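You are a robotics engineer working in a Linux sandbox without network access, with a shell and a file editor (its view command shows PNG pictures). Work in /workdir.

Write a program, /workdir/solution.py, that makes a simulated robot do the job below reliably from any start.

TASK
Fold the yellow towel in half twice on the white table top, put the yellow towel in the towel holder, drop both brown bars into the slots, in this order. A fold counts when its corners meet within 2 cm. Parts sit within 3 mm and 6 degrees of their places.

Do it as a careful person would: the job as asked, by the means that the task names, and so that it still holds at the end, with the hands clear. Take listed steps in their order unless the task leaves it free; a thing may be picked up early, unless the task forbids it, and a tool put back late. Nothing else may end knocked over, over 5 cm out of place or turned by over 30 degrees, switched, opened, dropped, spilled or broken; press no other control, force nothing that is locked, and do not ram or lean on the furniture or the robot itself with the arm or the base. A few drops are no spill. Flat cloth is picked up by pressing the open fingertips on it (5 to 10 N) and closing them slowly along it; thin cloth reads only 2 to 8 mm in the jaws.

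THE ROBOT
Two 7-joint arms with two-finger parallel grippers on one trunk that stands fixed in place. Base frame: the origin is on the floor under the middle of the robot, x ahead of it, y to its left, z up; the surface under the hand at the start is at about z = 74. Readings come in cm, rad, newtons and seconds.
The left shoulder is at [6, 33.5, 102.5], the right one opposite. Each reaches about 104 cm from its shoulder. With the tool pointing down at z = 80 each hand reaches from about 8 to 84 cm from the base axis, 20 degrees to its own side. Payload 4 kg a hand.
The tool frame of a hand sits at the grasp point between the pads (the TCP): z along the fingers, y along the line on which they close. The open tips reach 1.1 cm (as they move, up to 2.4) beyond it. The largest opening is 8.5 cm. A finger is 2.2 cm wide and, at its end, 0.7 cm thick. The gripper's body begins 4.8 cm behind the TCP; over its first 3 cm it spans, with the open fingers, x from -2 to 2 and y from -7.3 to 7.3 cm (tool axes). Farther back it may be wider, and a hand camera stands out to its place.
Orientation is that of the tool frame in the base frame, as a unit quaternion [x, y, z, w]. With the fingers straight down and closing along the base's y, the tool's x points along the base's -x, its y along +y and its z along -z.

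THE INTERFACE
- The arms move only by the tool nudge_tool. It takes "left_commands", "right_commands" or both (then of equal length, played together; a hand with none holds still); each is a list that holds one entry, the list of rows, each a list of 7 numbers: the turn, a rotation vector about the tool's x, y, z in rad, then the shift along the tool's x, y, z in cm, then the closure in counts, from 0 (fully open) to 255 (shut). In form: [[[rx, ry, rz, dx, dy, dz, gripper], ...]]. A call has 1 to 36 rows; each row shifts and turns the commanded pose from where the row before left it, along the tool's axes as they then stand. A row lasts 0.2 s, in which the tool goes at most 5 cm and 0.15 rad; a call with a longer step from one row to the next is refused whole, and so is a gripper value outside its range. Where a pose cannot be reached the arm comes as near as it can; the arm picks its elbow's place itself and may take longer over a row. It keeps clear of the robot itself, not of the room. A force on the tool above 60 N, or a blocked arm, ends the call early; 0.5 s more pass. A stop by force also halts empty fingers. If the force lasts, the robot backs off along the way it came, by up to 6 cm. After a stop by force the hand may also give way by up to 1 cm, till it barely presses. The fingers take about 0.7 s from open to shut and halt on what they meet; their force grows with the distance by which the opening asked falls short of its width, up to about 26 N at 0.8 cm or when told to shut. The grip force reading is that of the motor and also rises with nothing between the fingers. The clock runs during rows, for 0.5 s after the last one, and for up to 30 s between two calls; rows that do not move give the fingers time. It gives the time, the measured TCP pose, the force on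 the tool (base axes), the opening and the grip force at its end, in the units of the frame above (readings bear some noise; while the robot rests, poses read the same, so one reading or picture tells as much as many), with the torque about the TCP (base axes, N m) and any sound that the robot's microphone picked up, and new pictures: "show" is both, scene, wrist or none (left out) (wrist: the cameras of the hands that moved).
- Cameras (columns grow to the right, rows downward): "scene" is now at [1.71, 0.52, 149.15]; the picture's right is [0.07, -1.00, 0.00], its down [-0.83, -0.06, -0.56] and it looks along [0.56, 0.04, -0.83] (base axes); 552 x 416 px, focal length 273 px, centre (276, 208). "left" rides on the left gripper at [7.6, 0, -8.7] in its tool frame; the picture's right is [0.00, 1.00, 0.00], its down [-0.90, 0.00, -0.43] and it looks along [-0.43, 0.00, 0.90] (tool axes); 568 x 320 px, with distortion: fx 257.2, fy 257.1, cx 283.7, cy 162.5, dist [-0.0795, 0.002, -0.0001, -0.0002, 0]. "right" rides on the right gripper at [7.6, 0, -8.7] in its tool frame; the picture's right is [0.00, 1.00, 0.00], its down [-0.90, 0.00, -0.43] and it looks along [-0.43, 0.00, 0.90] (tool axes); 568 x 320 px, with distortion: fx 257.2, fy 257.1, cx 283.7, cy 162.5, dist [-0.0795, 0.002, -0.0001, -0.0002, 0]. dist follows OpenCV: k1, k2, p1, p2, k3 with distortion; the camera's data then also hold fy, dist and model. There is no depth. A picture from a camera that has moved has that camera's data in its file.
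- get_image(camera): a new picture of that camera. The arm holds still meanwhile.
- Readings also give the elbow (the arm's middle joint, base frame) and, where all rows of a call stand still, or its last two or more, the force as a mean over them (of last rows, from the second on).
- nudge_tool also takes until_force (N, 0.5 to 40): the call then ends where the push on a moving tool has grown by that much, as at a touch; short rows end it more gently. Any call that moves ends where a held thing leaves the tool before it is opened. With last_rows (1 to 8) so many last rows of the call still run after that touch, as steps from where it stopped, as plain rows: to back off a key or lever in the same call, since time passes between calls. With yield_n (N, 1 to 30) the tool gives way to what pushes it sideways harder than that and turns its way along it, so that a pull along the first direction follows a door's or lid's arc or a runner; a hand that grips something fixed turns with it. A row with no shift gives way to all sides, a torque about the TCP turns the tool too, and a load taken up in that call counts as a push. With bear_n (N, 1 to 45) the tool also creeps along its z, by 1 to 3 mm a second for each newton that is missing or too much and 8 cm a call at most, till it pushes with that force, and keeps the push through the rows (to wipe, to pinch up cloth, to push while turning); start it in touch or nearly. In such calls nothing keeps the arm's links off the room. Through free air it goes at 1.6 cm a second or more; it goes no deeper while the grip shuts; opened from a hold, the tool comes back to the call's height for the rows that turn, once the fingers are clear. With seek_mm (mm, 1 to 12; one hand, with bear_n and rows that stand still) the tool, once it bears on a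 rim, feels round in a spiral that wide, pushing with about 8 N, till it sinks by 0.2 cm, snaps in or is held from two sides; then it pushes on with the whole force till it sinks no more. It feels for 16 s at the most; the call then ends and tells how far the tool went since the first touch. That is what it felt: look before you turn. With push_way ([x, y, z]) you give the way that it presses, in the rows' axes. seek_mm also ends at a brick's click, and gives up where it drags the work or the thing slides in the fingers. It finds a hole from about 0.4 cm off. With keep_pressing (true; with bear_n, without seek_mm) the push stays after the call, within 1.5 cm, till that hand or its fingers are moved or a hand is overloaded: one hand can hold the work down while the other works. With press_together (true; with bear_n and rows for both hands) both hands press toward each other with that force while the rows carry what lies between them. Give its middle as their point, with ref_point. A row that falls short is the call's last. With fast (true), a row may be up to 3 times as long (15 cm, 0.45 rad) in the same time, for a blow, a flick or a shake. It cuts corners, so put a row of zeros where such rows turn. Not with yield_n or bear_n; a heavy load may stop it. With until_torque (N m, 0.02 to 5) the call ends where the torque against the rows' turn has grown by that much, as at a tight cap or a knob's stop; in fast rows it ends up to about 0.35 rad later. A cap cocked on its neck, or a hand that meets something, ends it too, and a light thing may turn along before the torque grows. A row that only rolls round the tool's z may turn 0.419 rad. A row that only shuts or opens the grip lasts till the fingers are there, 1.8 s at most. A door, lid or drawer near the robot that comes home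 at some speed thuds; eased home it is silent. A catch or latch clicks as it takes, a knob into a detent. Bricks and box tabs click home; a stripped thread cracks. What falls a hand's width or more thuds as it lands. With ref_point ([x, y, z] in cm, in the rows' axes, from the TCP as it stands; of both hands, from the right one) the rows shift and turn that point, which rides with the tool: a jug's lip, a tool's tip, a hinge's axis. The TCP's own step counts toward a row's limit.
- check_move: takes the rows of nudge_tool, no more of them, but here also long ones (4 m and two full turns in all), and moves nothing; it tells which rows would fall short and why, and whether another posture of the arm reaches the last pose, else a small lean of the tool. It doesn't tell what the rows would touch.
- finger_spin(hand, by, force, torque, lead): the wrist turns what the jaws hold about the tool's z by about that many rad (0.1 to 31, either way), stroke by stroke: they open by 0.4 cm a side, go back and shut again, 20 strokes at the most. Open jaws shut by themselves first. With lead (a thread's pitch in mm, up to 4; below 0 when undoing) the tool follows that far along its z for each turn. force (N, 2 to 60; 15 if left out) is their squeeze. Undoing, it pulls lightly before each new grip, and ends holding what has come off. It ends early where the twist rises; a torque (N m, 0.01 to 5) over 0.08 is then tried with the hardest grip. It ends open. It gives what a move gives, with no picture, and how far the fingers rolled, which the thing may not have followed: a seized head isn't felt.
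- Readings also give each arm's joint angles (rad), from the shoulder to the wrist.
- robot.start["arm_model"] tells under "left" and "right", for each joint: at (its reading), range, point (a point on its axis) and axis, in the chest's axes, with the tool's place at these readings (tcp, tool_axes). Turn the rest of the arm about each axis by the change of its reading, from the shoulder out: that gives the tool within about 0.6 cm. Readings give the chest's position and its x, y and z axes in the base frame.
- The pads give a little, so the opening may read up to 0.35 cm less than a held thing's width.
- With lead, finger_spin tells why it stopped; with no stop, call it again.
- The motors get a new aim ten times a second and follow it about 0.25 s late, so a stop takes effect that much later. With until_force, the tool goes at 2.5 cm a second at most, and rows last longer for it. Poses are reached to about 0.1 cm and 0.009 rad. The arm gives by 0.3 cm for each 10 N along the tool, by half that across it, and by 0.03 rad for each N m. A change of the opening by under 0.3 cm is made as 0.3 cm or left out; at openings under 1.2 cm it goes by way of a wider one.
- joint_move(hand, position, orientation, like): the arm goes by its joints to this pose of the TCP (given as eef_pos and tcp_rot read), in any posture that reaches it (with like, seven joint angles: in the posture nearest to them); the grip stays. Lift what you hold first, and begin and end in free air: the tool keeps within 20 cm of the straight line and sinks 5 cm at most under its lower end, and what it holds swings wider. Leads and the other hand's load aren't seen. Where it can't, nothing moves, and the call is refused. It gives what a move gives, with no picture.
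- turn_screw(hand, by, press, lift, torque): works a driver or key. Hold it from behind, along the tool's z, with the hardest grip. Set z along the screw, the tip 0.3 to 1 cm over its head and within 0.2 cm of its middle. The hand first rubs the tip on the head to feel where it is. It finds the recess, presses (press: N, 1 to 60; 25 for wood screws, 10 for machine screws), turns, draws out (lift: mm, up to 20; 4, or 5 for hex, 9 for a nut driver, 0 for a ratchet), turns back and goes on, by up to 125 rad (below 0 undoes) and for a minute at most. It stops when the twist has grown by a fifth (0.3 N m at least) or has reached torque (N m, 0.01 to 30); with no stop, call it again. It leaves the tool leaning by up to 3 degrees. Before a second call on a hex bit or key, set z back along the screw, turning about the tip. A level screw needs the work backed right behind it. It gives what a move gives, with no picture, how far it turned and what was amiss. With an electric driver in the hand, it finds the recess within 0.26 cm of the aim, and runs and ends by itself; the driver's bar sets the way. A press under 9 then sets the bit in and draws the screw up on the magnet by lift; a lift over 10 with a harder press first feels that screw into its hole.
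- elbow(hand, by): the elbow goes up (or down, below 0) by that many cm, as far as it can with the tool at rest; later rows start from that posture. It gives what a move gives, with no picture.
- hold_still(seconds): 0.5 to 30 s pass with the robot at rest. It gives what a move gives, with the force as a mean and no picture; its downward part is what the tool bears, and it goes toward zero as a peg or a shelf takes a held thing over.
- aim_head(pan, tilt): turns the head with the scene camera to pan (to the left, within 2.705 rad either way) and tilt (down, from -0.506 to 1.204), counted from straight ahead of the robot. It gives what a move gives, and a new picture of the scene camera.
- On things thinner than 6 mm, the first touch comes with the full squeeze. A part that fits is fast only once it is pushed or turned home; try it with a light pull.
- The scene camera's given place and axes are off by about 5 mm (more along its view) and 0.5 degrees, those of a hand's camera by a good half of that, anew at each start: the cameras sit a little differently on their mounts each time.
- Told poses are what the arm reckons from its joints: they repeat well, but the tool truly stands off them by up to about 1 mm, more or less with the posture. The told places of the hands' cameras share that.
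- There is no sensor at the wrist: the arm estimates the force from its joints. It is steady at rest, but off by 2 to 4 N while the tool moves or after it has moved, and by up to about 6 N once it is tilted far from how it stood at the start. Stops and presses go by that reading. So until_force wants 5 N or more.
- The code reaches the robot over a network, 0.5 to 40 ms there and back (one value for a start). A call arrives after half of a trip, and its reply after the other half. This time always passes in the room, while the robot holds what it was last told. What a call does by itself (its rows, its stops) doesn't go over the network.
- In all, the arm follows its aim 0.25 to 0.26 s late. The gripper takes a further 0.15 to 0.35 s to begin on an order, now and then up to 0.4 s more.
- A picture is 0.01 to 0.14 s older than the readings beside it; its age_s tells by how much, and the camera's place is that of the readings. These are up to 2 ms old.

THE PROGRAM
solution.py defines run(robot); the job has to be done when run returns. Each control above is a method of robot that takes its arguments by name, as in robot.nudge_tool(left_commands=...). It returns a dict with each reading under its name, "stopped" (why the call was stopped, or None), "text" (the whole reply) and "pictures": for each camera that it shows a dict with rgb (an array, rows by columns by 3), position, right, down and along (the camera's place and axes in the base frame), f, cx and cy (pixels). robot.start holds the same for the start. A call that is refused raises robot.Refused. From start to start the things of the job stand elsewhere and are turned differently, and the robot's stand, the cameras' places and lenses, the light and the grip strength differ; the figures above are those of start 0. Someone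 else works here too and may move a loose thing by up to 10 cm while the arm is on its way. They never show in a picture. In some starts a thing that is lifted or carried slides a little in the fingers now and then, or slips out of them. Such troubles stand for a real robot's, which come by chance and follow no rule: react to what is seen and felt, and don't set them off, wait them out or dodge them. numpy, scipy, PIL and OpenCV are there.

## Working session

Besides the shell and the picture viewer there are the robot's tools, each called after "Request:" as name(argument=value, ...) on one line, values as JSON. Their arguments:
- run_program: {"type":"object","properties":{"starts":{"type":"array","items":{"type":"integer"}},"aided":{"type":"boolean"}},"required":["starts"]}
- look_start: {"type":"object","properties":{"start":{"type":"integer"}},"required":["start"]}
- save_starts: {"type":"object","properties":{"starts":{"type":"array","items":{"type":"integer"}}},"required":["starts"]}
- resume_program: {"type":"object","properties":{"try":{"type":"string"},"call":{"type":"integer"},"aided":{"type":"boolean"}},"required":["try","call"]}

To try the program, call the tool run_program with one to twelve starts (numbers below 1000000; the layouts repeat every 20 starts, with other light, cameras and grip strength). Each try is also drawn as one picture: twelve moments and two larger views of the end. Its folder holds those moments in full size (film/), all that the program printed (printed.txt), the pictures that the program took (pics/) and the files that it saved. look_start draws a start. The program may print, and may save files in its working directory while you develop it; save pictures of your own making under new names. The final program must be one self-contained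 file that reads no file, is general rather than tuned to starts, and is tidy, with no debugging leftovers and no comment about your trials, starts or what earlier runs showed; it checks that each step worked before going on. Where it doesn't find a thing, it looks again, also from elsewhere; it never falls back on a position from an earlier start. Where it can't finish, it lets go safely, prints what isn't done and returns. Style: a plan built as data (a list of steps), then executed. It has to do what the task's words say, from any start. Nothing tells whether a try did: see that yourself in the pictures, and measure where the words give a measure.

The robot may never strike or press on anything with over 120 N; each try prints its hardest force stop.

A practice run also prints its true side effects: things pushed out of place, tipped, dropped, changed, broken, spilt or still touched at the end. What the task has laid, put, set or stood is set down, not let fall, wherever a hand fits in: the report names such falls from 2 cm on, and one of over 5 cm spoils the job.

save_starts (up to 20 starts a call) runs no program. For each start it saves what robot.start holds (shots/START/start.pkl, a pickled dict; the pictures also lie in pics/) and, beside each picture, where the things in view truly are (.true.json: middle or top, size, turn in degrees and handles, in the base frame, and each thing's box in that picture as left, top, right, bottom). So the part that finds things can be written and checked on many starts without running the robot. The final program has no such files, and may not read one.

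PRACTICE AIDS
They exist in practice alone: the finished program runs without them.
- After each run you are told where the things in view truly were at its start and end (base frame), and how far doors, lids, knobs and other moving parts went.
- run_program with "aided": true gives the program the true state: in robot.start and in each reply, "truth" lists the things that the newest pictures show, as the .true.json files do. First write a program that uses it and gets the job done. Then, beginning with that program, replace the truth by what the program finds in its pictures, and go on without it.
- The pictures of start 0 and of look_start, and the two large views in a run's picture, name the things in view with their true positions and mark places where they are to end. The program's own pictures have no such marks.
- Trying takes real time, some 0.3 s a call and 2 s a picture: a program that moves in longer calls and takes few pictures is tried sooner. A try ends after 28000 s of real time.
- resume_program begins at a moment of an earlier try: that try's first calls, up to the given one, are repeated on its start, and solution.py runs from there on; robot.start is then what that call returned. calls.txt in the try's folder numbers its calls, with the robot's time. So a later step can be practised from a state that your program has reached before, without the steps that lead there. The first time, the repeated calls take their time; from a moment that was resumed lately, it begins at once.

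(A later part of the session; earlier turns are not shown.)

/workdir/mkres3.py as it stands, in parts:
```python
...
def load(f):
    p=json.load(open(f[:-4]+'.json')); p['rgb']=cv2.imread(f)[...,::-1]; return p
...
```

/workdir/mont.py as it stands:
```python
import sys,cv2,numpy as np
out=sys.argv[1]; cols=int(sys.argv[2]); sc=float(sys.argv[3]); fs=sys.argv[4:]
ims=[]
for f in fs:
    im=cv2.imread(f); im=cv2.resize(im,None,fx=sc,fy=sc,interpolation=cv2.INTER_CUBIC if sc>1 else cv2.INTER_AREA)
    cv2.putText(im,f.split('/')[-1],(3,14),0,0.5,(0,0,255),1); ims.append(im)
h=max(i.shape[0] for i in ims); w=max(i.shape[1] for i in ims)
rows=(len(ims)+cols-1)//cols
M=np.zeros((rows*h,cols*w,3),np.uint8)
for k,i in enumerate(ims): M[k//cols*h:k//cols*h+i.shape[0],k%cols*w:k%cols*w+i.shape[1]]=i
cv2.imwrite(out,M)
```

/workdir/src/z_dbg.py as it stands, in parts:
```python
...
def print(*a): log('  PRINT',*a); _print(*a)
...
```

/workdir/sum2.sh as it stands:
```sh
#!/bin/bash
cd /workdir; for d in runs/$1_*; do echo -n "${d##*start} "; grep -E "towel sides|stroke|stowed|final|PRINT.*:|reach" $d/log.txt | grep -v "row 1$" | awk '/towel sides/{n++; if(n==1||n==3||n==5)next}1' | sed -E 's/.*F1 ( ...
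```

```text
truly, at the start (base frame, cm): yellow towel middle [60.8, 4.1, 74.1], its own corners [[71.4, 27.3, 74.1], [42.6, 21.9, 74.1], [50.2, -18.8, 74.1], [79.0, -13.7, 74.1]], 100% lying open; white table top top [68.5, -16.5, 74.0], turned 90.0 degrees; towel holder top [54.0, 40.5, 74.8], turned 90.0 degrees; holder bar middle [55.6, -23.9, 75.0], turned 179.0 degrees; holder bar middle [51.8, -32.0, 75.0], turned 176.0 degrees; towel holder middle [54.0, 40.5, 77.0], turned -90.0 degrees; teal mailer left inner wall middle [48.5, -38.8, 74.1], turned to 0.0 degrees (shut 90.0, open 0.0); teal mailer left wall top middle [48.5, -41.7, 74.1], turned to 0.0 degrees (shut 90.0, open 0.0); teal mailer left outer wall middle [48.5, -44.7, 74.1], turned to -0.0 degrees (shut 90.0, open 0.0); teal mailer left front ear middle [40.6, -45.4, 74.1], turned to -0.0 degrees (shut 90.0, open 0.0)
truly, at the end (base frame, cm): yellow towel middle [53.9, 40.0, 75.7], its own corners [[43.6, 46.3, 75.4], [44.3, 45.3, 74.9], [44.1, 46.0, 75.0], [44.0, 46.2, 75.2]], 21% lying open; towel holder top [54.0, 40.5, 74.8], turned 90.0 degrees; towel holder middle [54.0, 40.5, 77.0], turned -90.0 degrees; teal mailer front wall middle [40.5, -56.0, 74.1], turned to 0.0 degrees (shut 90.0, open 0.0); teal mailer right front ear middle [40.6, -66.6, 74.1], turned to -0.0 degrees (shut 90.0, open 0.0); teal mailer middle [48.5, -56.0, 74.1], turned -90.0 degrees; teal mailer left front ear middle [40.6, -45.4, 74.1], turned to -0.0 degrees (shut 90.0, open 0.0); teal mailer right outer wall middle [48.5, -67.2, 74.1], turned to -0.0 degrees (shut 90.0, open 0.0); teal mailer right wall top middle [48.5, -70.2, 74.1], turned to 0.0 degrees (shut 90.0, open 0.0); teal mailer left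 outer wall middle [48.5, -44.7, 74.1], turned to -0.0 degrees (shut 90.0, open 0.0); teal mailer right inner wall middle [48.5, -73.1, 74.1], turned to 0.0 degrees (shut 90.0, open 0.0); teal mailer back wall middle [56.6, -56.0, 74.1], turned to -0.0 degrees (shut 90.0, open 0.0); teal mailer right back ear middle [56.4, -66.6, 74.1], turned to 0.0 degrees (shut 90.0, open 0.0); teal mailer left back ear middle [56.4, -45.4, 74.1], turned to 0.0 degrees (shut 90.0, open 0.0); teal mailer lid middle [64.5, -56.0, 74.1], turned to -0.0 degrees (shut 90.0, open 0.0); teal mailer right lid wing middle [64.6, -65.3, 74.1], turned to 0.0 degrees (shut 90.0, open 0.0)
truly, parts that move: teal mailer left inner wall turns from 90 (shut) to 0 (open) degrees: 0 at the start, 0 to 0 on the way, 0 at the end; teal mailer left wall top turns from 90 (shut) to 0 (open) degrees: 0 at the start, 0 to 0 on the way, 0 at the end; teal mailer left outer wall turns from 90 (shut) to 0 (open) degrees: -0 at the start, -0 to -0 on the way, -0 at the end; teal mailer left front ear turns from 90 (shut) to 0 (open) degrees: -0 at the start, -0 to -0 on the way, -0 at the end; teal mailer front wall turns from 90 (shut) to 0 (open) degrees: 0 at the start, 0 to 0 on the way, 0 at the end; teal mailer right front ear turns from 90 (shut) to 0 (open) degrees: -0 at the start, -0 to -0 on the way, -0 at the end; teal mailer right outer wall turns from 90 (shut) to 0 (open) degrees: -0 at the start, -0 to -0 on the way, -0 at the end; teal mailer right wall top turns from 90 (shut) to 0 (open) degrees: 0 at the start, 0 to 0 on the way, 0 at the end
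Done.

start 264: the program ran to its end; ended at 201 s after 105 calls; force stops 0; side effects: none; picture: runs/135_start264/film.png
truly, at the start (base frame, cm): yellow towel middle [45.0, -6.5, 74.1], its own corners [[59.6, 14.3, 74.1], [30.4, 14.3, 74.1], [30.4, -27.1, 74.1], [59.7, -27.4, 74.1]], 99% lying open; white table top top [58.5, -26.5, 74.0], turned 90.0 degrees; towel holder top [44.0, 30.5, 74.8], turned 90.0 degrees; holder bar middle [41.3, -28.9, 75.0], turned 180.0 degrees; holder bar middle [40.6, -39.2, 75.0], turned 151.0 degrees; towel holder middle [44.0, 30.5, 77.0], turned -90.0 degrees; teal mailer left inner wall middle [38.5, -48.8, 74.1], turned to 0.0 degrees (shut 90.0, open 0.0); teal mailer left wall top middle [38.5, -51.7, 74.1], turned to 0.0 degrees (shut 90.0, open 0.0); teal mailer left back ear middle [46.4, -55.4, 74.1], turned to 0.0 degrees (shut 90.0, open 0.0); teal mailer left outer wall middle [38.5, -54.7, 74.1], turned to -0.0 degrees (shut 90.0, open 0.0); teal mailer left lid wing middle [54.6, -56.6, 74.1], turned to 0.0 degrees (shut 90.0, open 0.0)
truly, at the end (base frame, cm): yellow towel middle [44.4, 30.3, 75.7], its own corners [[34.1, 36.3, 75.3], [34.5, 36.0, 74.9], [34.4, 36.1, 75.1], [34.5, 36.3, 75.2]], 21% lying open; towel holder top [44.0, 30.5, 74.8], turned 90.0 degrees; holder bar middle [40.6, -39.2, 75.0], turned 151.0 degrees; towel holder middle [44.0, 30.5, 77.0], turned -90.0 degrees; teal mailer left outer wall middle [38.5, -54.7, 74.1], turned to -0.0 degrees (shut 90.0, open 0.0); teal mailer left front ear middle [30.6, -55.4, 74.1], turned to -0.0 degrees (shut 90.0, open 0.0); teal mailer left wall top middle [38.5, -51.7, 74.1], turned to 0.0 degrees (shut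 90.0, open 0.0); teal mailer middle [38.5, -66.0, 74.1], turned -90.0 degrees; teal mailer left inner wall middle [38.5, -48.8, 74.1], turned to 0.0 degrees (shut 90.0, open 0.0); teal mailer front wall middle [30.5, -66.0, 74.1], turned to 0.0 degrees (shut 90.0, open 0.0); teal mailer left back ear middle [46.4, -55.4, 74.1], turned to 0.0 degrees (shut 90.0, open 0.0); teal mailer back wall middle [46.6, -66.0, 74.1], turned to -0.0 degrees (shut 90.0, open 0.0); teal mailer left lid wing middle [54.6, -56.6, 74.1], turned to 0.0 degrees (shut 90.0, open 0.0); teal mailer right front ear middle [30.6, -76.6, 74.1], turned to -0.0 degrees (shut 90.0, open 0.0); teal mailer right outer wall middle [38.5, -77.2, 74.1], turned to -0.0 degrees (shut 90.0, open 0.0); teal mailer lid middle [54.5, -66.0, 74.1], turned to -0.0 degrees (shut 90.0, open 0.0)
truly, parts that move: teal mailer left inner wall turns from 90 (shut) to 0 (open) degrees: 0 at the start, 0 to 0 on the way, 0 at the end; teal mailer left wall top turns from 90 (shut) to 0 (open) degrees: 0 at the start, 0 to 0 on the way, 0 at the end; teal mailer left back ear turns from 90 (shut) to 0 (open) degrees: 0 at the start, 0 to 0 on the way, 0 at the end; teal mailer left outer wall turns from 90 (shut) to 0 (open) degrees: -0 at the start, -0 to -0 on the way, -0 at the end; teal mailer left lid wing turns from 90 (shut) to 0 (open) degrees: 0 at the start, 0 to 0 on the way, 0 at the end; teal mailer left front ear turns from 90 (shut) to 0 (open) degrees: -0 at the start, -0 to -0 on the way, -0 at the end; teal mailer front wall turns from 90 (shut) to 0 (open) degrees: 0 at the start, 0 to 0 on the way, 0 at the end; teal mailer back wall turns from 90 (shut) to 0 (open) degrees: -0 at the start, -0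 to -0 on the way, -0 at the end
Done.

start 265: the program ran to its end; ended at 215 s after 105 calls; force stops 0; side effects: none; picture: runs/135_start265/film.png
truly, at the start (base frame, cm): yellow towel middle [50.0, 3.5, 74.1], its own corners [[64.6, 24.3, 74.1], [35.4, 24.3, 74.1], [35.4, -17.1, 74.1], [64.7, -17.4, 74.1]], 99% lying open; white table top top [63.5, -16.5, 74.0], turned 90.0 degrees; towel holder top [49.0, 40.5, 74.8], turned 90.0 degrees; holder bar middle [42.3, -20.3, 75.0], turned -175.0 degrees; holder bar middle [54.1, -27.3, 75.0], turned -167.0 degrees; towel holder middle [49.0, 40.5, 77.0], turned -90.0 degrees; teal mailer left inner wall middle [43.5, -38.8, 74.1], turned to 0.0 degrees (shut 90.0, open 0.0); teal mailer left wall top middle [43.5, -41.7, 74.1], turned to 0.0 degrees (shut 90.0, open 0.0)
truly, at the end (base frame, cm): yellow towel middle [49.1, 39.5, 75.3], its own corners [[38.8, 46.2, 75.4], [39.1, 46.0, 74.9], [39.1, 45.9, 75.1], [39.1, 46.1, 75.2]], 24% lying open; towel holder top [49.0, 40.5, 74.8], turned 90.0 degrees; towel holder middle [49.0, 40.5, 77.0], turned -90.0 degrees; teal mailer front wall middle [35.5, -56.0, 74.1], turned to 0.0 degrees (shut 90.0, open 0.0); teal mailer middle [43.5, -56.0, 74.1], turned -90.0 degrees; teal mailer right front ear middle [35.6, -66.6, 74.1], turned to -0.0 degrees (shut 90.0, open 0.0); teal mailer right outer wall middle [43.5, -67.2, 74.1], turned to -0.0 degrees (shut 90.0, open 0.0); teal mailer left front ear middle [35.6, -45.4, 74.1], turned to -0.0 degrees (shut 90.0, open 0.0); teal mailer right wall top middle [43.5, -70.2, 74.1], turned to 0.0 degrees (shut 90.0, open 0.0); teal mailer left outer wall middle [43.5, -44.7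, 74.1], turned to -0.0 degrees (shut 90.0, open 0.0); teal mailer back wall middle [51.6, -56.0, 74.1], turned to -0.0 degrees (shut 90.0, open 0.0); teal mailer right inner wall middle [43.5, -73.1, 74.1], turned to 0.0 degrees (shut 90.0, open 0.0); teal mailer right back ear middle [51.4, -66.6, 74.1], turned to 0.0 degrees (shut 90.0, open 0.0); teal mailer left wall top middle [43.5, -41.7, 74.1], turned to 0.0 degrees (shut 90.0, open 0.0); teal mailer left back ear middle [51.4, -45.4, 74.1], turned to 0.0 degrees (shut 90.0, open 0.0); teal mailer lid middle [59.5, -56.0, 74.1], turned to -0.0 degrees (shut 90.0, open 0.0)
truly, parts that move: teal mailer left inner wall turns from 90 (shut) to 0 (open) degrees: 0 at the start, 0 to 0 on the way, 0 at the end; teal mailer left wall top turns from 90 (shut) to 0 (open) degrees: 0 at the start, 0 to 0 on the way, 0 at the end; teal mailer front wall turns from 90 (shut) to 0 (open) degrees: 0 at the start, 0 to 0 on the way, 0 at the end; teal mailer right front ear turns from 90 (shut) to 0 (open) degrees: -0 at the start, -0 to -0 on the way, -0 at the end; teal mailer right outer wall turns from 90 (shut) to 0 (open) degrees: -0 at the start, -0 to -0 on the way, -0 at the end; teal mailer left front ear turns from 90 (shut) to 0 (open) degrees: -0 at the start, -0 to -0 on the way, -0 at the end; teal mailer left outer wall turns from 90 (shut) to 0 (open) degrees: -0 at the start, -0 to -0 on the way, -0 at the end; teal mailer back wall turns from 90 (shut) to 0 (open) degrees: -0 at the start, -0 to -0 on the way, -0 at the end
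Done.

start 268: the program ran to its end; ended at 195 s after 105 calls; force stops 0; side effects: none; picture: runs/135_start268/film.png
truly, at the start (base frame, cm): yellow towel middle [45.0, -6.5, 74.1], its own corners [[59.6, 14.3, 74.1], [30.4, 14.3, 74.1], [30.4, -27.1, 74.1], [59.7, -27.4, 74.1]], 99% lying open; white table top top [58.5, -26.5, 74.0], turned 90.0 degrees; towel holder top [44.0, 30.5, 74.8], turned 90.0 degrees; holder bar middle [45.9, -32.8, 75.0], turned 1.0 degrees; holder bar middle [51.3, -44.0, 75.0], turned 168.0 degrees; towel holder middle [44.0, 30.5, 77.0], turned -90.0 degrees; teal mailer left inner wall middle [38.5, -48.8, 74.1], turned to 0.0 degrees (shut 90.0, open 0.0)
truly, at the end (base frame, cm): yellow towel middle [44.0, 29.9, 75.7], its own corners [[33.4, 35.8, 75.4], [34.0, 35.5, 74.9], [34.3, 35.9, 75.0], [34.2, 36.1, 75.2]], 21% lying open; towel holder top [44.0, 30.5, 74.8], turned 90.0 degrees; holder bar middle [51.3, -44.0, 75.0], turned 168.0 degrees; towel holder middle [44.0, 30.5, 77.0], turned -90.0 degrees; teal mailer left outer wall middle [38.5, -54.7, 74.1], turned to -0.0 degrees (shut 90.0, open 0.0); teal mailer left front ear middle [30.6, -55.4, 74.1], turned to -0.0 degrees (shut 90.0, open 0.0); teal mailer left wall top middle [38.5, -51.7, 74.1], turned to 0.0 degrees (shut 90.0, open 0.0); teal mailer middle [38.5, -66.0, 74.1], turned -90.0 degrees; teal mailer left inner wall middle [38.5, -48.8, 74.1], turned to 0.0 degrees (shut 90.0, open 0.0); teal mailer front wall middle [30.5, -66.0, 74.1], turned to 0.0 degrees (shut 90.0, open 0.0); teal mailer left back ear middle [46.4, -55.4, 74.1], turned to 0.0 degrees (shut 90.0, open 0.0); teal mailer back wall middle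 [46.6, -66.0, 74.1], turned to -0.0 degrees (shut 90.0, open 0.0); teal mailer left lid wing middle [54.6, -56.6, 74.1], turned to 0.0 degrees (shut 90.0, open 0.0); teal mailer right front ear middle [30.6, -76.6, 74.1], turned to -0.0 degrees (shut 90.0, open 0.0); teal mailer right outer wall middle [38.5, -77.2, 74.1], turned to -0.0 degrees (shut 90.0, open 0.0); teal mailer lid middle [54.5, -66.0, 74.1], turned to -0.0 degrees (shut 90.0, open 0.0)
truly, parts that move: teal mailer left inner wall turns from 90 (shut) to 0 (open) degrees: 0 at the start, 0 to 0 on the way, 0 at the end; teal mailer left outer wall turns from 90 (shut) to 0 (open) degrees: -0 at the start, -0 to -0 on the way, -0 at the end; teal mailer left front ear turns from 90 (shut) to 0 (open) degrees: -0 at the start, -0 to -0 on the way, -0 at the end; teal mailer left wall top turns from 90 (shut) to 0 (open) degrees: 0 at the start, 0 to 0 on the way, 0 at the end; teal mailer front wall turns from 90 (shut) to 0 (open) degrees: 0 at the start, 0 to 0 on the way, 0 at the end; teal mailer left back ear turns from 90 (shut) to 0 (open) degrees: 0 at the start, 0 to 0 on the way, 0 at the end; teal mailer back wall turns from 90 (shut) to 0 (open) degrees: -0 at the start, -0 to -0 on the way, -0 at the end; teal mailer left lid wing turns from 90 (shut) to 0 (open) degrees: 0 at the start, 0 to 0 on the way, 0 at the end
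Done.

start 269: the program ran to its end; ended at 214 s after 105 calls; force stops 0; side effects: none; picture: runs/135_start269/film.png
truly, at the start (base frame, cm): yellow towel middle [43.0, -4.9, 74.1], its own corners [[57.6, 16.0, 74.1], [28.3, 15.8, 74.1], [28.4, -25.6, 74.1], [57.7, -25.7, 74.1]], 99% lying open; white table top top [58.5, -26.5, 74.0], turned 90.0 degrees; towel holder top [44.0, 30.5, 74.8], turned 90.0 degrees; holder bar middle [38.5, -34.3, 75.0], turned -172.0 degrees; holder bar middle [43.5, -41.4, 75.0], turned -4.0 degrees; teal mailer left inner wall middle [38.5, -48.8, 74.1], turned to 0.0 degrees (shut 90.0, open 0.0); teal mailer left back ear middle [46.4, -55.4, 74.1], turned to 0.0 degrees (shut 90.0, open 0.0); teal mailer left wall top middle [38.5, -51.7, 74.1], turned to 0.0 degrees (shut 90.0, open 0.0); teal mailer left lid wing middle [54.6, -56.6, 74.1], turned to 0.0 degrees (shut 90.0, open 0.0); teal mailer left outer wall middle [38.5, -54.7, 74.1], turned to -0.0 degrees (shut 90.0, open 0.0); towel holder middle [44.0, 30.5, 77.0], turned -90.0 degrees; teal mailer left front ear middle [30.6, -55.4, 74.1], turned to -0.0 degrees (shut 90.0, open 0.0); teal mailer lid middle [54.5, -66.0, 74.1], turned to -0.0 degrees (shut 90.0, open 0.0); teal mailer back wall middle [46.6, -66.0, 74.1], turned to -0.0 degrees (shut 90.0, open 0.0); teal mailer tuck flap middle [62.0, -66.0, 74.1], turned to -0.0 degrees (shut 90.0, open 0.0); teal mailer middle [38.5, -66.0, 74.1], turned -90.0 degrees
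truly, at the end (base frame, cm): yellow towel middle [44.1, 30.6, 75.6], its own corners [[34.1, 36.1, 75.3], [33.4, 35.5, 74.9], [33.6, 35.7, 75.0], [34.0, 35.9, 75.2]], 21% lying open; towel holder top [44.0, 30.5, 74.8], turned 90.0 degrees; towel holder middle [44.0, 30.5, 77.0], turned -90.0 degrees; teal mailer left outer wall middle [38.5, -54.7, 74.1], turned to -0.0 degrees (shut 90.0, open 0.0); teal mailer left front ear middle [30.6, -55.4, 74.1], turned to -0.0 degrees (shut 90.0, open 0.0); teal mailer left wall top middle [38.5, -51.7, 74.1], turned to 0.0 degrees (shut 90.0, open 0.0); teal mailer middle [38.5, -66.0, 74.1], turned -90.0 degrees; teal mailer left inner wall middle [38.5, -48.8, 74.1], turned to 0.0 degrees (shut 90.0, open 0.0); teal mailer front wall middle [30.5, -66.0, 74.1], turned to 0.0 degrees (shut 90.0, open 0.0); teal mailer left back ear middle [46.4, -55.4, 74.1], turned to 0.0 degrees (shut 90.0, open 0.0); teal mailer back wall middle [46.6, -66.0, 74.1], turned to -0.0 degrees (shut 90.0, open 0.0); teal mailer left lid wing middle [54.6, -56.6, 74.1], turned to 0.0 degrees (shut 90.0, open 0.0); teal mailer right front ear middle [30.6, -76.6, 74.1], turned to -0.0 degrees (shut 90.0, open 0.0); teal mailer right outer wall middle [38.5, -77.2, 74.1], turned to -0.0 degrees (shut 90.0, open 0.0); teal mailer lid middle [54.5, -66.0, 74.1], turned to -0.0 degrees (shut 90.0, open 0.0); teal mailer right back ear middle [46.4, -76.6, 74.1], turned to 0.0 degrees (shut 90.0, open 0.0)
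truly, parts that move: teal mailer left inner wall turns from 90 (shut) to 0 (open) degrees: 0 at the start, 0 to 0 on the way, 0 at the end; teal mailer left back ear turns from 90 (shut) to 0 (open) degrees: 0 at the start, 0 to 0 on the way, 0 at the end; teal mailer left wall top turns from 90 (shut) to 0 (open) degrees: 0 at the start, 0 to 0 on the way, 0 at the end; teal mailer left lid wing turns from 90 (shut) to 0 (open) degrees: 0 at the start, 0 to 0 on the way, 0 at the end; teal mailer left outer wall turns from 90 (shut) to 0 (open) degrees: -0 at the start, -0 to -0 on the way, -0 at the end; teal mailer left front ear turns from 90 (shut) to 0 (open) degrees: -0 at the start, -0 to -0 on the way, -0 at the end; teal mailer lid turns from 90 (shut) to 0 (open) degrees: -0 at the start, -0 to -0 on the way, -0 at the end; teal mailer back wall turns from 90 (shut) to 0 (open) degrees: -0 at the start, -0 to -0 on the way, -0 at the end
Done.

start 270: the program ran to its end; ended at 205 s after 105 calls; force stops 0; side effects: none; picture: runs/135_start270/film.png
truly, at the start (base frame, cm): yellow towel middle [49.3, -10.2, 74.1], its own corners [[62.6, 11.5, 74.1], [33.4, 9.6, 74.1], [36.0, -31.7, 74.1], [65.3, -30.1, 74.1]], 100% lying open; white table top top [63.5, -31.5, 74.0], turned 90.0 degrees; towel holder top [49.0, 25.5, 74.8], turned 90.0 degrees; holder bar middle [46.4, -37.8, 75.0], turned -172.0 degrees; holder bar middle [46.1, -45.6, 75.0], turned -175.0 degrees; towel holder middle [49.0, 25.5, 77.0], turned -90.0 degrees; teal mailer left inner wall middle [43.5, -53.8, 74.1], turned to 0.0 degrees (shut 90.0, open 0.0); teal mailer left wall top middle [43.5, -56.8, 74.1], turned to 0.0 degrees (shut 90.0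, open 0.0); teal mailer left outer wall middle [43.5, -59.7, 74.1], turned to -0.0 degrees (shut 90.0, open 0.0); teal mailer left back ear middle [51.4, -60.4, 74.1], turned to 0.0 degrees (shut 90.0, open 0.0); teal mailer left front ear middle [35.6, -60.4, 74.1], turned to -0.0 degrees (shut 90.0, open 0.0)
truly, at the end (base frame, cm): yellow towel middle [48.7, 24.8, 75.5], its own corners [[38.3, 29.9, 75.3], [37.9, 29.2, 74.9], [38.0, 29.5, 75.0], [38.6, 29.9, 75.1]], 21% lying open; towel holder top [49.0, 25.5, 74.8], turned 90.0 degrees; holder bar middle [46.1, -45.6, 75.0], turned -175.0 degrees; towel holder middle [49.0, 25.5, 77.0], turned -90.0 degrees; teal mailer left front ear middle [35.6, -60.4, 74.1], turned to -0.0 degrees (shut 90.0, open 0.0); teal mailer left wall top middle [43.5, -56.8, 74.1], turned to 0.0 degrees (shut 90.0, open 0.0); teal mailer left outer wall middle [43.5, -59.7, 74.1], turned to -0.0 degrees (shut 90.0, open 0.0); teal mailer left inner wall middle [43.5, -53.8, 74.1], turned to 0.0 degrees (shut 90.0, open 0.0); teal mailer front wall middle [35.5, -71.0, 74.1], turned to 0.0 degrees (shut 90.0, open 0.0); teal mailer middle [43.5, -71.0, 74.1], turned -90.0 degrees; teal mailer left back ear middle [51.4, -60.4, 74.1], turned to 0.0 degrees (shut 90.0, open 0.0); teal mailer back wall middle [51.6, -71.0, 74.1], turned to -0.0 degrees (shut 90.0, open 0.0); teal mailer right front ear middle [35.6, -81.6, 74.1], turned to -0.0 degrees (shut 90.0, open 0.0); teal mailer left lid wing middle [59.6, -61.6, 74.1], turned to 0.0 degrees (shut 90.0, open 0.0); teal mailer right outer wall middle [43.5, -82.3, 74.1], turned to -0.0 degrees (shut 90.0, open 0.0); teal mailer lid middle [59.4, -71.0, 74.1], turned to -0.0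 degrees (shut 90.0, open 0.0)
truly, parts that move: teal mailer left inner wall turns from 90 (shut) to 0 (open) degrees: 0 at the start, 0 to 0 on the way, 0 at the end; teal mailer left wall top turns from 90 (shut) to 0 (open) degrees: 0 at the start, 0 to 0 on the way, 0 at the end; teal mailer left outer wall turns from 90 (shut) to 0 (open) degrees: -0 at the start, -0 to -0 on the way, -0 at the end; teal mailer left back ear turns from 90 (shut) to 0 (open) degrees: 0 at the start, 0 to 0 on the way, 0 at the end; teal mailer left front ear turns from 90 (shut) to 0 (open) degrees: -0 at the start, -0 to -0 on the way, -0 at the end; teal mailer front wall turns from 90 (shut) to 0 (open) degrees: 0 at the start, 0 to 0 on the way, 0 at the end; teal mailer back wall turns from 90 (shut) to 0 (open) degrees: -0 at the start, -0 to -0 on the way, -0 at the end; teal mailer right front ear turns from 90 (shut) to 0 (open) degrees: -0 at the start, -0 to -0 on the way, -0 at the end
Done.

start 276: the program ran to its end; ended at 201 s after 105 calls; force stops 0; side effects: none; picture: runs/135_start276/film.png
truly, at the start (base frame, cm): yellow towel middle [43.5, 0.1, 74.1], its own corners [[58.2, 20.9, 74.1], [28.9, 20.9, 74.1], [28.8, -20.4, 74.1], [58.1, -20.8, 74.1]], 99% lying open; white table top top [58.5, -21.5, 74.0], turned 90.0 degrees; towel holder top [44.0, 35.5, 74.8], turned 90.0 degrees; holder bar middle [53.2, -25.1, 75.0], turned 180.0 degrees; holder bar middle [56.6, -37.9, 75.0], turned 20.0 degrees; towel holder middle [44.0, 35.5, 77.0], turned -90.0 degrees; teal mailer left inner wall middle [38.5, -43.8, 74.1], turned to 0.0 degrees (shut 90.0, open 0.0); teal mailer left wall top middle [38.5, -46.7, 74.1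], turned to 0.0 degrees (shut 90.0, open 0.0); teal mailer left back ear middle [46.4, -50.4, 74.1], turned to 0.0 degrees (shut 90.0, open 0.0); teal mailer left outer wall middle [38.5, -49.7, 74.1], turned to -0.0 degrees (shut 90.0, open 0.0); teal mailer left lid wing middle [54.6, -51.6, 74.1], turned to 0.0 degrees (shut 90.0, open 0.0); teal mailer left front ear middle [30.6, -50.4, 74.1], turned to -0.0 degrees (shut 90.0, open 0.0)
truly, at the end (base frame, cm): yellow towel middle [43.5, 35.4, 75.6], its own corners [[32.7, 40.7, 75.4], [32.7, 40.4, 74.9], [32.9, 40.4, 75.1], [33.0, 40.5, 75.2]], 22% lying open; towel holder top [44.0, 35.5, 74.8], turned 90.0 degrees; towel holder middle [44.0, 35.5, 77.0], turned -90.0 degrees; teal mailer middle [38.5, -61.0, 74.1], turned -90.0 degrees; teal mailer front wall middle [30.5, -61.0, 74.1], turned to 0.0 degrees (shut 90.0, open 0.0); teal mailer left outer wall middle [38.5, -49.7, 74.1], turned to -0.0 degrees (shut 90.0, open 0.0); teal mailer left front ear middle [30.6, -50.4, 74.1], turned to -0.0 degrees (shut 90.0, open 0.0); teal mailer back wall middle [46.6, -61.0, 74.1], turned to -0.0 degrees (shut 90.0, open 0.0); teal mailer left wall top middle [38.5, -46.7, 74.1], turned to 0.0 degrees (shut 90.0, open 0.0); teal mailer left back ear middle [46.4, -50.4, 74.1], turned to 0.0 degrees (shut 90.0, open 0.0); teal mailer left inner wall middle [38.5, -43.8, 74.1], turned to 0.0 degrees (shut 90.0, open 0.0); teal mailer right outer wall middle [38.5, -72.2, 74.1], turned to -0.0 degrees (shut 90.0, open 0.0); teal mailer right front ear middle [30.6, -71.6, 74.1], turned to -0.0 degrees (shut 90.0, open 0.0); teal mailer right back ear middle [46.4, -71.6, 74.1], turned to 0.0 degrees (shut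 90.0, open 0.0); teal mailer right wall top middle [38.5, -75.2, 74.1], turned to 0.0 degrees (shut 90.0, open 0.0); teal mailer lid middle [54.5, -61.0, 74.1], turned to -0.0 degrees (shut 90.0, open 0.0)
truly, parts that move: teal mailer left inner wall turns from 90 (shut) to 0 (open) degrees: 0 at the start, 0 to 0 on the way, 0 at the end; teal mailer left wall top turns from 90 (shut) to 0 (open) degrees: 0 at the start, 0 to 0 on the way, 0 at the end; teal mailer left back ear turns from 90 (shut) to 0 (open) degrees: 0 at the start, 0 to 0 on the way, 0 at the end; teal mailer left outer wall turns from 90 (shut) to 0 (open) degrees: -0 at the start, -0 to -0 on the way, -0 at the end; teal mailer left lid wing turns from 90 (shut) to 0 (open) degrees: 0 at the start, 0 to 0 on the way, 0 at the end; teal mailer left front ear turns from 90 (shut) to 0 (open) degrees: -0 at the start, -0 to -0 on the way, -0 at the end; teal mailer front wall turns from 90 (shut) to 0 (open) degrees: 0 at the start, 0 to 0 on the way, 0 at the end; teal mailer back wall turns from 90 (shut) to 0 (open) degrees: -0 at the start, -0 to -0 on the way, -0 at the end
Done.

start 277: the program ran to its end; ended at 203 s after 105 calls; force stops 0; side effects: none; picture: runs/135_start277/film.png
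truly, at the start (base frame, cm): yellow towel middle [51.5, -1.2, 74.1], its own corners [[61.2, 22.3, 74.1], [32.8, 15.8, 74.1], [41.8, -24.5, 74.1], [70.4, -18.3, 74.1]], 100% lying open; white table top top [58.5, -21.5, 74.0], turned 90.0 degrees; towel holder top [44.0, 35.5, 74.8], turned 90.0 degrees; holder bar middle [52.3, -28.3, 75.0], turned 177.0 degrees; holder bar middle [44.3, -38.2, 75.0], turned 167.0 degrees; towel holder middle [44.0, 35.5, 77.0], turned -90.0 degrees; teal mailer left inner wall middle [38.5, -43.8, 74.1], turned to 0.0 degrees (shut 90.0, open 0.0); teal mailer left back ear middle [46.4, -50.4, 74.1], turned to 0.0 degrees (shut 90.0, open 0.0); teal mailer left wall top middle [38.5, -46.8, 74.1], turned to 0.0 degrees (shut 90.0, open 0.0); teal mailer left lid wing middle [54.6, -51.6, 74.1], turned to 0.0 degrees (shut 90.0, open 0.0); teal mailer left outer wall middle [38.5, -49.7, 74.1], turned to -0.0 degrees (shut 90.0, open 0.0); teal mailer left front ear middle [30.6, -50.4, 74.1], turned to -0.0 degrees (shut 90.0, open 0.0); teal mailer lid middle [54.4, -61.0, 74.1], turned to -0.0 degrees (shut 90.0, open 0.0); teal mailer back wall middle [46.6, -61.0, 74.1], turned to -0.0 degrees (shut 90.0, open 0.0); teal mailer tuck flap middle [62.0, -61.0, 74.1], turned to -0.0 degrees (shut 90.0, open 0.0); teal mailer middle [38.5, -61.0, 74.1], turned -90.0 degrees
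truly, at the end (base frame, cm): yellow towel middle [44.0, 34.9, 75.7], its own corners [[34.0, 41.2, 75.4], [33.8, 39.8, 74.9], [33.7, 40.5, 75.1], [34.3, 41.0, 75.2]], 22% lying open; towel holder top [44.0, 35.5, 74.8], turned 90.0 degrees; towel holder middle [44.0, 35.5, 77.0], turned -90.0 degrees; teal mailer middle [38.5, -61.0, 74.1], turned -90.0 degrees; teal mailer front wall middle [30.5, -61.0, 74.1], turned to 0.0 degrees (shut 90.0, open 0.0); teal mailer left outer wall middle [38.5, -49.7, 74.1], turned to -0.0 degrees (shut 90.0, open 0.0); teal mailer left front ear middle [30.6, -50.4, 74.1], turned to -0.0 degrees (shut 90.0, open 0.0); teal mailer back wall middle [46.6, -61.0, 74.1], turned to -0.0 degrees (shut 90.0, open 0.0); teal mailer left wall top middle [38.5, -46.8, 74.1], turned to 0.0 degrees (shut 90.0, open 0.0); teal mailer left back ear middle [46.4, -50.4, 74.1], turned to 0.0 degrees (shut 90.0, open 0.0); teal mailer left inner wall middle [38.5, -43.8, 74.1], turned to 0.0 degrees (shut 90.0, open 0.0); teal mailer right outer wall middle [38.5, -72.3, 74.1], turned to -0.0 degrees (shut 90.0, open 0.0); teal mailer right front ear middle [30.6, -71.6, 74.1], turned to -0.0 degrees (shut 90.0, open 0.0); teal mailer right back ear middle [46.4, -71.6, 74.1], turned to 0.0 degrees (shut 90.0, open 0.0); teal mailer right wall top middle [38.5, -75.2, 74.1], turned to 0.0 degrees (shut 90.0, open 0.0); teal mailer lid middle [54.4, -61.0, 74.1], turned to -0.0 degrees (shut 90.0, open 0.0)
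truly, parts that move: teal mailer left inner wall turns from 90 (shut) to 0 (open) degrees: 0 at the start, 0 to 0 on the way, 0 at the end; teal mailer left back ear turns from 90 (shut) to 0 (open) degrees: 0 at the start, 0 to 0 on the way, 0 at the end; teal mailer left wall top turns from 90 (shut) to 0 (open) degrees: 0 at the start, 0 to 0 on the way, 0 at the end; teal mailer left lid wing turns from 90 (shut) to 0 (open) degrees: 0 at the start, 0 to 0 on the way, 0 at the end; teal mailer left outer wall turns from 90 (shut) to 0 (open) degrees: -0 at the start, -0 to -0 on the way, -0 at the end; teal mailer left front ear turns from 90 (shut) to 0 (open) degrees: -0 at the start, -0 to -0 on the way, -0 at the end; teal mailer lid turns from 90 (shut) to 0 (open) degrees: -0 at the start, -0 to -0 on the way, -0 at the end; teal mailer back wall turns from 90 (shut) to 0 (open) degrees: -0 at the start, -0 to -0 on the way, -0 at the end
Done.

start 278: the program ran to its end; ended at 172 s after 92 calls; force stops 0; side effects: none; picture: runs/135_start278/film.png
truly, at the start (base frame, cm): yellow towel middle [38.2, 4.9, 74.1], its own corners [[54.9, 24.1, 74.1], [25.8, 27.1, 74.1], [21.5, -14.0, 74.1], [50.6, -17.4, 74.1]], 100% lying open; white table top top [53.5, -16.5, 74.0], turned 90.0 degrees; towel holder top [39.0, 40.5, 74.8], turned 90.0 degrees; holder bar middle [48.7, -23.0, 75.0], turned 176.0 degrees; holder bar middle [47.7, -30.1, 75.0], turned -177.0 degrees; towel holder middle [39.0, 40.5, 77.0], turned -90.0 degrees; teal mailer left inner wall middle [33.5, -38.8, 74.1], turned to 0.0 degrees (shut 90.0, open 0.0); teal mailer left lid wing middle [49.6, -46.6, 74.1], turned to 0.0 degrees (shut 90.0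, open 0.0); teal mailer left back ear middle [41.4, -45.4, 74.1], turned to 0.0 degrees (shut 90.0, open 0.0); teal mailer left wall top middle [33.5, -41.8, 74.1], turned to 0.0 degrees (shut 90.0, open 0.0); teal mailer left outer wall middle [33.5, -44.7, 74.1], turned to -0.0 degrees (shut 90.0, open 0.0)
truly, at the end (base frame, cm): yellow towel middle [49.8, 12.4, 75.1], its own corners [[35.5, 17.7, 74.3], [35.9, 16.9, 74.1], [46.9, 11.3, 74.1], [58.7, 17.0, 74.1]], 31% lying open; white table top top [53.5, -16.5, 74.0], turned 90.0 degrees; towel holder top [39.0, 40.5, 74.8], turned 90.0 degrees; holder bar middle [48.7, -23.0, 75.0], turned 176.0 degrees; holder bar middle [47.7, -30.1, 75.0], turned -177.0 degrees; teal mailer middle [33.5, -56.0, 74.1], turned -90.0 degrees; teal mailer back wall middle [41.6, -56.0, 74.1], turned to -0.0 degrees (shut 90.0, open 0.0); teal mailer right outer wall middle [33.5, -67.2, 74.1], turned to -0.0 degrees (shut 90.0, open 0.0); teal mailer right back ear middle [41.4, -66.6, 74.1], turned to 0.0 degrees (shut 90.0, open 0.0); teal mailer front wall middle [25.5, -56.0, 74.1], turned to 0.0 degrees (shut 90.0, open 0.0); teal mailer right wall top middle [33.5, -70.2, 74.1], turned to 0.0 degrees (shut 90.0, open 0.0); teal mailer right front ear middle [25.6, -66.6, 74.1], turned to -0.0 degrees (shut 90.0, open 0.0); teal mailer left outer wall middle [33.5, -44.7, 74.1], turned to -0.0 degrees (shut 90.0, open 0.0); teal mailer lid middle [49.5, -56.0, 74.1], turned to -0.0 degrees (shut 90.0, open 0.0); teal mailer left back ear middle [41.4, -45.4, 74.1], turned to 0.0 degrees (shut 90.0, open 0.0); teal mailer right inner wall middle [33.5, -73.2, 74.1], turned to 0.0 degrees (shut 90.0, open 0.0)
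truly, parts that move: teal mailer left inner wall turns from 90 (shut) to 0 (open) degrees: 0 at the start, 0 to 0 on the way, 0 at the end; teal mailer left lid wing turns from 90 (shut) to 0 (open) degrees: 0 at the start, 0 to 0 on the way, 0 at the end; teal mailer left back ear turns from 90 (shut) to 0 (open) degrees: 0 at the start, 0 to 0 on the way, 0 at the end; teal mailer left wall top turns from 90 (shut) to 0 (open) degrees: 0 at the start, 0 to 0 on the way, 0 at the end; teal mailer left outer wall turns from 90 (shut) to 0 (open) degrees: -0 at the start, -0 to -0 on the way, -0 at the end; teal mailer back wall turns from 90 (shut) to 0 (open) degrees: -0 at the start, -0 to -0 on the way, -0 at the end; teal mailer right outer wall turns from 90 (shut) to 0 (open) degrees: -0 at the start, -0 to -0 on the way, -0 at the end; teal mailer right back ear turns from 90 (shut) to 0 (open) degrees: 0 at the start, 0 to 0 on the way, 0 at the end
fold the towel in half again: the towel does not lie folded once
fold the towel in half again: the towel does not lie folded once
Not done: fold the towel in half again
```

```bash
cd /workdir && ./sum2.sh 135
```

```text
260 F1 0.4 0.5 | y[0.6,0.0,-0.4,-0.6] z-13.5 T [[0.6,0.3],[0.8,0.1],[0.2,-0.8]] M 1.2 | y[1.4,1.3,0.9,0.5] z-7.6 True M 1.9 mid [-0.2,-0.2] F [[1.1,1.4],[1.3,1.4],[1.0,1.2]] 
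261 F1 0.5 0.8 | y[3.1,1.1,-0.0,-0.2] z-13.4 T [[0.2,-0.3],[0.5,-0.3],[0.0,-0.8]] M 1.0 | y[1.8,1.5,0.9,-1.1] z-7.2 True M 0.6 mid [0.1,-0.5] F [[0.3,-0.2],[0.4,-0.3],[0.0,-0.4]] 
262 F1 0.5 0.5 | y[1.1,1.0,0.1,-0.0] z-13.5 T [[0.4,0.1],[0.6,0.0],[0.2,-0.4]] M 0.7 | y[1.6,1.2,0.8,0.4] z-7.4 True M 0.6 mid [-0.1,-1.1] F [[0.3,-0.1],[0.4,-0.2],[0.3,0.0]] 
263 F1 0.6 0.7 | y[1.2,0.6,0.4,0.2] z-13.6 T [[0.2,-0.2],[0.5,-0.1],[-0.1,-1.1]] M 1.2 | y[2.2,1.4,1.3,1.0] z-6.9 True M 1.3 mid [-0.1,-0.5] F [[0.4,-0.1],[0.5,-0.3],[0.7,-1.0]] 
264 F1 0.3 0.7 | y[1.0,0.9,-0.5,-0.8] z-13.5 T [[0.3,0.0],[0.6,0.0],[0.1,-0.7]] M 0.9 | y[0.9,0.6,0.2,-0.5] z-7.5 True M 0.6 mid [0.4,-0.2] F [[0.4,0.0],[0.3,-0.2],[0.4,-0.3]] 
265 F1 0.6 0.7 | y[1.2,0.8,-0.3,-0.4] z-13.4 T [[0.2,-0.2],[0.4,-0.4],[-0.1,-1.0]] M 1.1 | y[1.2,1.0,0.6,0.4] z-7.4 True M 0.6 mid [0.1,-1.0] F [[0.3,-0.1],[0.3,-0.3],[0.3,-0.2]] 
268 F1 0.4 0.6 | y[0.9,0.8,-0.2,-0.4] z-13.5 T [[0.7,0.3],[0.9,-0.3],[0.2,-0.9]] M 1.3 | y[0.8,0.8,0.5,0.0] z-7.3 True M 1.0 mid [0.0,-0.6] F [[0.8,0.3],[0.9,0.1],[0.6,-0.3]] 
269 F1 0.5 0.7 | y[1.1,0.9,0.2,-0.1] z-13.5 T [[0.2,-0.2],[0.5,-0.1],[0.1,-0.8]] M 0.9 | y[1.8,1.3,0.7,-0.5] z-7.4 True M 1.0 mid [0.1,0.1] F [[-0.1,-0.2],[-0.5,-0.4],[-0.7,-0.6]] 
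270 F1 0.4 0.7 | y[0.9,0.8,0.3,0.2] z-13.6 T [[0.3,-0.1],[0.5,-0.4],[-0.1,-1.1]] M 1.2 | y[3.9,3.7,1.0,0.8] z-5.9 True M 1.0 mid [-0.3,-0.7] F [[0.3,0.0],[-0.3,-0.4],[-0.4,-0.7]] 
276 F1 0.3 0.5 | y[1.0,0.9,0.2,-0.3] z-13.5 T [[0.1,-0.1],[0.5,-0.1],[0.0,-0.9]] M 1.0 | y[1.5,1.3,0.6,0.3] z-7.2 True M 0.6 mid [-0.5,-0.1] F [[0.3,-0.2],[0.2,-0.3],[0.0,-0.3]] 
277 F1 0.5 0.6 | y[1.1,1.0,0.4,0.2] z-13.4 T [[0.3,-0.1],[0.4,-0.2],[-0.1,-1.4]] M 1.5 | y[1.5,1.3,0.9,0.9] z-7.1 True M 1.5 mid [0.0,-0.6] F [[0.3,-0.2],[-0.3,-0.7],[-0.2,-1.4]] 
278 F1 0.4 0.7 | y[1.3,-4.2,-10.8,-1.0] z-13.5 T [[23.2,-0.7],[11.4,-6.4],[0.4,-0.8]] M 23.2   PRINT fold the towel in half again: the towel does not lie folded once T [[23.2,-0.7],[11.4,-6.4],[0.4,-0.8]] M 23.2 T [[23.2,-0.7],[11.4,-6.4],[0.4,-0.8]] M 23.2   PRINT fold the towel in half again: the towel does not lie folded once T [[23.2,-0.7],[11.4,-6.4],[0.4,-0.8]] M 23.2   PRINT Not done: fold the towel in half again 
```

```bash
cd /workdir && sed -n 1,40p runs/135_start278/log.txt | cut -c1-190; ls runs/135_start278/pics | tr '\n' ' ' | sed 's/[0-9]*_[a-z]*.json //g'; grep -E "gaps|hang" runs/135_start260/log.txt | cut -c1-150
```

```text
#0 t=0 find the holder
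 #6 holder [-0.6,0.17] -0.29 -90.0 [39.0,40.5]
  mount [-0.3,-0.04,-0.33] [0.09,0.1,-1.11]
 #18 holder [0.04,-0.02] 0.04 -90.0 [39.0,40.5]
#18 t=28 fold the towel in half
 #24 towel sides [28.3,41.6,30.2,41.5] mid-err [-0.0,-0.1] own [[-4.3,-41.5,0.0],[-33.4,-38.1,0.0],[-29.1,3.0,0.0]] F1 41.7 41.3 M 50.9 top 75.0
   #32 gaps 0.3 0.3 5.6 4.9
   #34 hang [[-0.3,-0.3,0.0],[-29.5,2.8,0.4],[-29.7,3.0,0.2]] gaps 0.3 0.3 4.7 4.8
 #46 towel sides [20.1,29.7,20.7,29.8] mid-err [-0.0,-0.1] own [[0.3,0.0,-0.2],[0.4,-29.5,-0.2],[-0.2,-29.9,0.0]] F1 0.4 0.7 M 29.9 top 75.1
#46 t=99 fold the towel in half again
 #50 towel sides [20.0,29.7,20.7,29.8] mid-err [-0.0,-0.1] own [[0.3,0.0,-0.2],[0.4,-29.5,-0.2],[-0.2,-29.9,0.0]] F1 0.4 0.7 M 29.9 top 75.1
   #58 gaps 0.22 0.41 19.1 4.8
   #60 hang [[17.4,7.5,-4.3],[7.0,-5.6,-4.2],[0.5,-3.2,-0.5]] gaps 0.22 0.22 19.4 44.2
   #64 stroke y [1.3,-4.2,-10.8,-1.0] z [-13.0,-14.7,-14.0,-13.5] rows 4 1.4
 #73 towel sides [26.9,14.2,20.4,19.0] mid-err [0.6,0.2] own [[23.2,-0.7,-0.2],[11.4,-6.4,-0.2],[0.4,-0.8,-0.2]] F1 23.2 12.3 M 23.2 top 79.1
 #77 towel sides [27.7,14.3,20.3,19.4] mid-err [0.7,0.3] own [[23.2,-0.7,-0.2],[11.4,-6.4,-0.2],[0.4,-0.8,-0.2]] F1 23.2 12.3 M 23.2 top 79.1
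  PRINT fold the towel in half again: the towel does not lie folded once
 #81 towel sides [27.5,14.2,20.2,19.3] mid-err [0.8,0.3] own [[23.2,-0.7,-0.2],[11.4,-6.4,-0.2],[0.4,-0.8,-0.2]] F1 23.2 12.3 M 23.2 top 79.1
 #85 towel sides [27.2,14.6,20.4,18.4] mid-err [0.6,0.1] own [[23.2,-0.7,-0.2],[11.4,-6.4,-0.2],[0.4,-0.8,-0.2]] F1 23.2 12.3 M 23.2 top 79.1
  PRINT fold the towel in half again: the towel does not lie folded once
 #89 towel sides [27.7,14.2,20.1,19.5] mid-err [0.7,0.3] own [[23.2,-0.7,-0.2],[11.4,-6.4,-0.2],[0.4,-0.8,-0.2]] F1 23.2 12.3 M 23.2 top 79.1
  PRINT Not done: fold the towel in half again
000_left.png 000_right.png 000_scene.png 004_scene.png 008_left.png 011_left.png 015_left.png 019_left.png 022_left.png 025_scene.png 031_left.png 034_left.png 041_right.png 043_right.png 059_left.png 064_left.png 067_left.png 074_right.png 076_right.png 080_right.png 092_left.png 096_left.png 100_left.png 105_left.png 109_left.png 113_scene.png    #32 gaps 0.29 0.29 10.3 7.0
   #34 hang [[-0.3,-1.3,0.0],[-29.7,-0.7,0.4],[-29.8,-0.5,0.3]] gaps 0.24 0.29 10.1 6.4
   #58 gaps 0.53 0.65 8.6 10.6
   #60 hang [[0.7,-0.2,-0.9],[0.9,-0.7,-0.9],[0.3,-0.8,-0.6]] gaps 0.53 0.6 7.7 8.9
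   #85 gaps 0.72 1.13 28.7 36.8
   #87 hang [[1.3,-0.6,-1.3],[1.7,-0.9,-1.5],[1.5,-1.2,-1.4]] gaps 0.67 1.03 27.7 33.0
```

```bash
cd /workdir && P=runs/135_start278/pics; python3 mont.py v/a.png 2 1.3 $P/067_left.png $P/074_right.png $P/076_right.png $P/092_left.png; python3 - <<'EOF'
import pickle,numpy as np
H=pickle.load(open('/workdir/runs/135_start278/hist.pkl','rb'))
for h in H[52:66]:
    r=h['r']; k=h['kw']
    print(h['n'],h['name'],len(k['left_commands'][0]) if 'left_commands' in k else '',k.get('bear_n',''),r.get('t'),[r.get(x) for x in('left_finger_gap','right_finger_gap','left_grasp_force','right_grasp_force','right_force','left_force')],r.get('stopped'))
EOF
```

```text
53 get_image   None [None, None, None, None, None, None] None
54 nudge_tool 5  106.7 [4.33, 4.29, 0.0, 0.1, [1.0, -0.4, 1.4], [-0.7, 1.0, -0.7]] None
55 nudge_tool 8 10 108.8 [4.37, 4.29, 0.8, 1.0, [-1.9, -1.8, 8.9], [-3.4, 1.7, 10.6]] None
56 nudge_tool 6 10 121.4 [0.22, 0.41, 19.4, 5.3, [-1.5, 0.3, 10.0], [-2.9, 1.7, 9.8]] None
57 nudge_tool 6  123.1 [0.22, 0.41, 19.1, 4.8, [-0.7, 2.0, 7.6], [-2.9, 1.7, 9.7]] None
58 get_image   None [None, None, None, None, None, None] None
59 nudge_tool 10  125.7 [0.22, 0.22, 19.4, 44.2, [-1.6, -0.4, 0.4], [-0.8, -0.1, -1.1]] None
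60 get_image   None [None, None, None, None, None, None] None
61 nudge_tool 18  129.9 [0.22, 0.22, 19.3, 43.7, [0.0, -0.5, 0.3], [0.2, 2.2, -0.8]] None
62 nudge_tool 4  131.2 [0.22, 0.22, 18.9, 44.2, [-0.9, -1.0, 1.5], [-0.6, 2.1, -0.8]] None
63 get_image   None [None, None, None, None, None, None] None
64 nudge_tool 4  132.6 [0.22, 0.22, 19.0, 44.4, [-0.7, 0.2, 1.6], [0.0, 1.9, 0.2]] None
65 nudge_tool 13  135.7 [0.3, 0.22, 20.1, 44.6, [-0.7, -0.5, 1.5], [-0.4, 0.3, 1.6]] None
66 nudge_tool 9  138.1 [3.77, 3.77, 0.1, 0.0, [-1.6, 0.1, -1.7], [-0.2, 2.6, -1.1]] None
```

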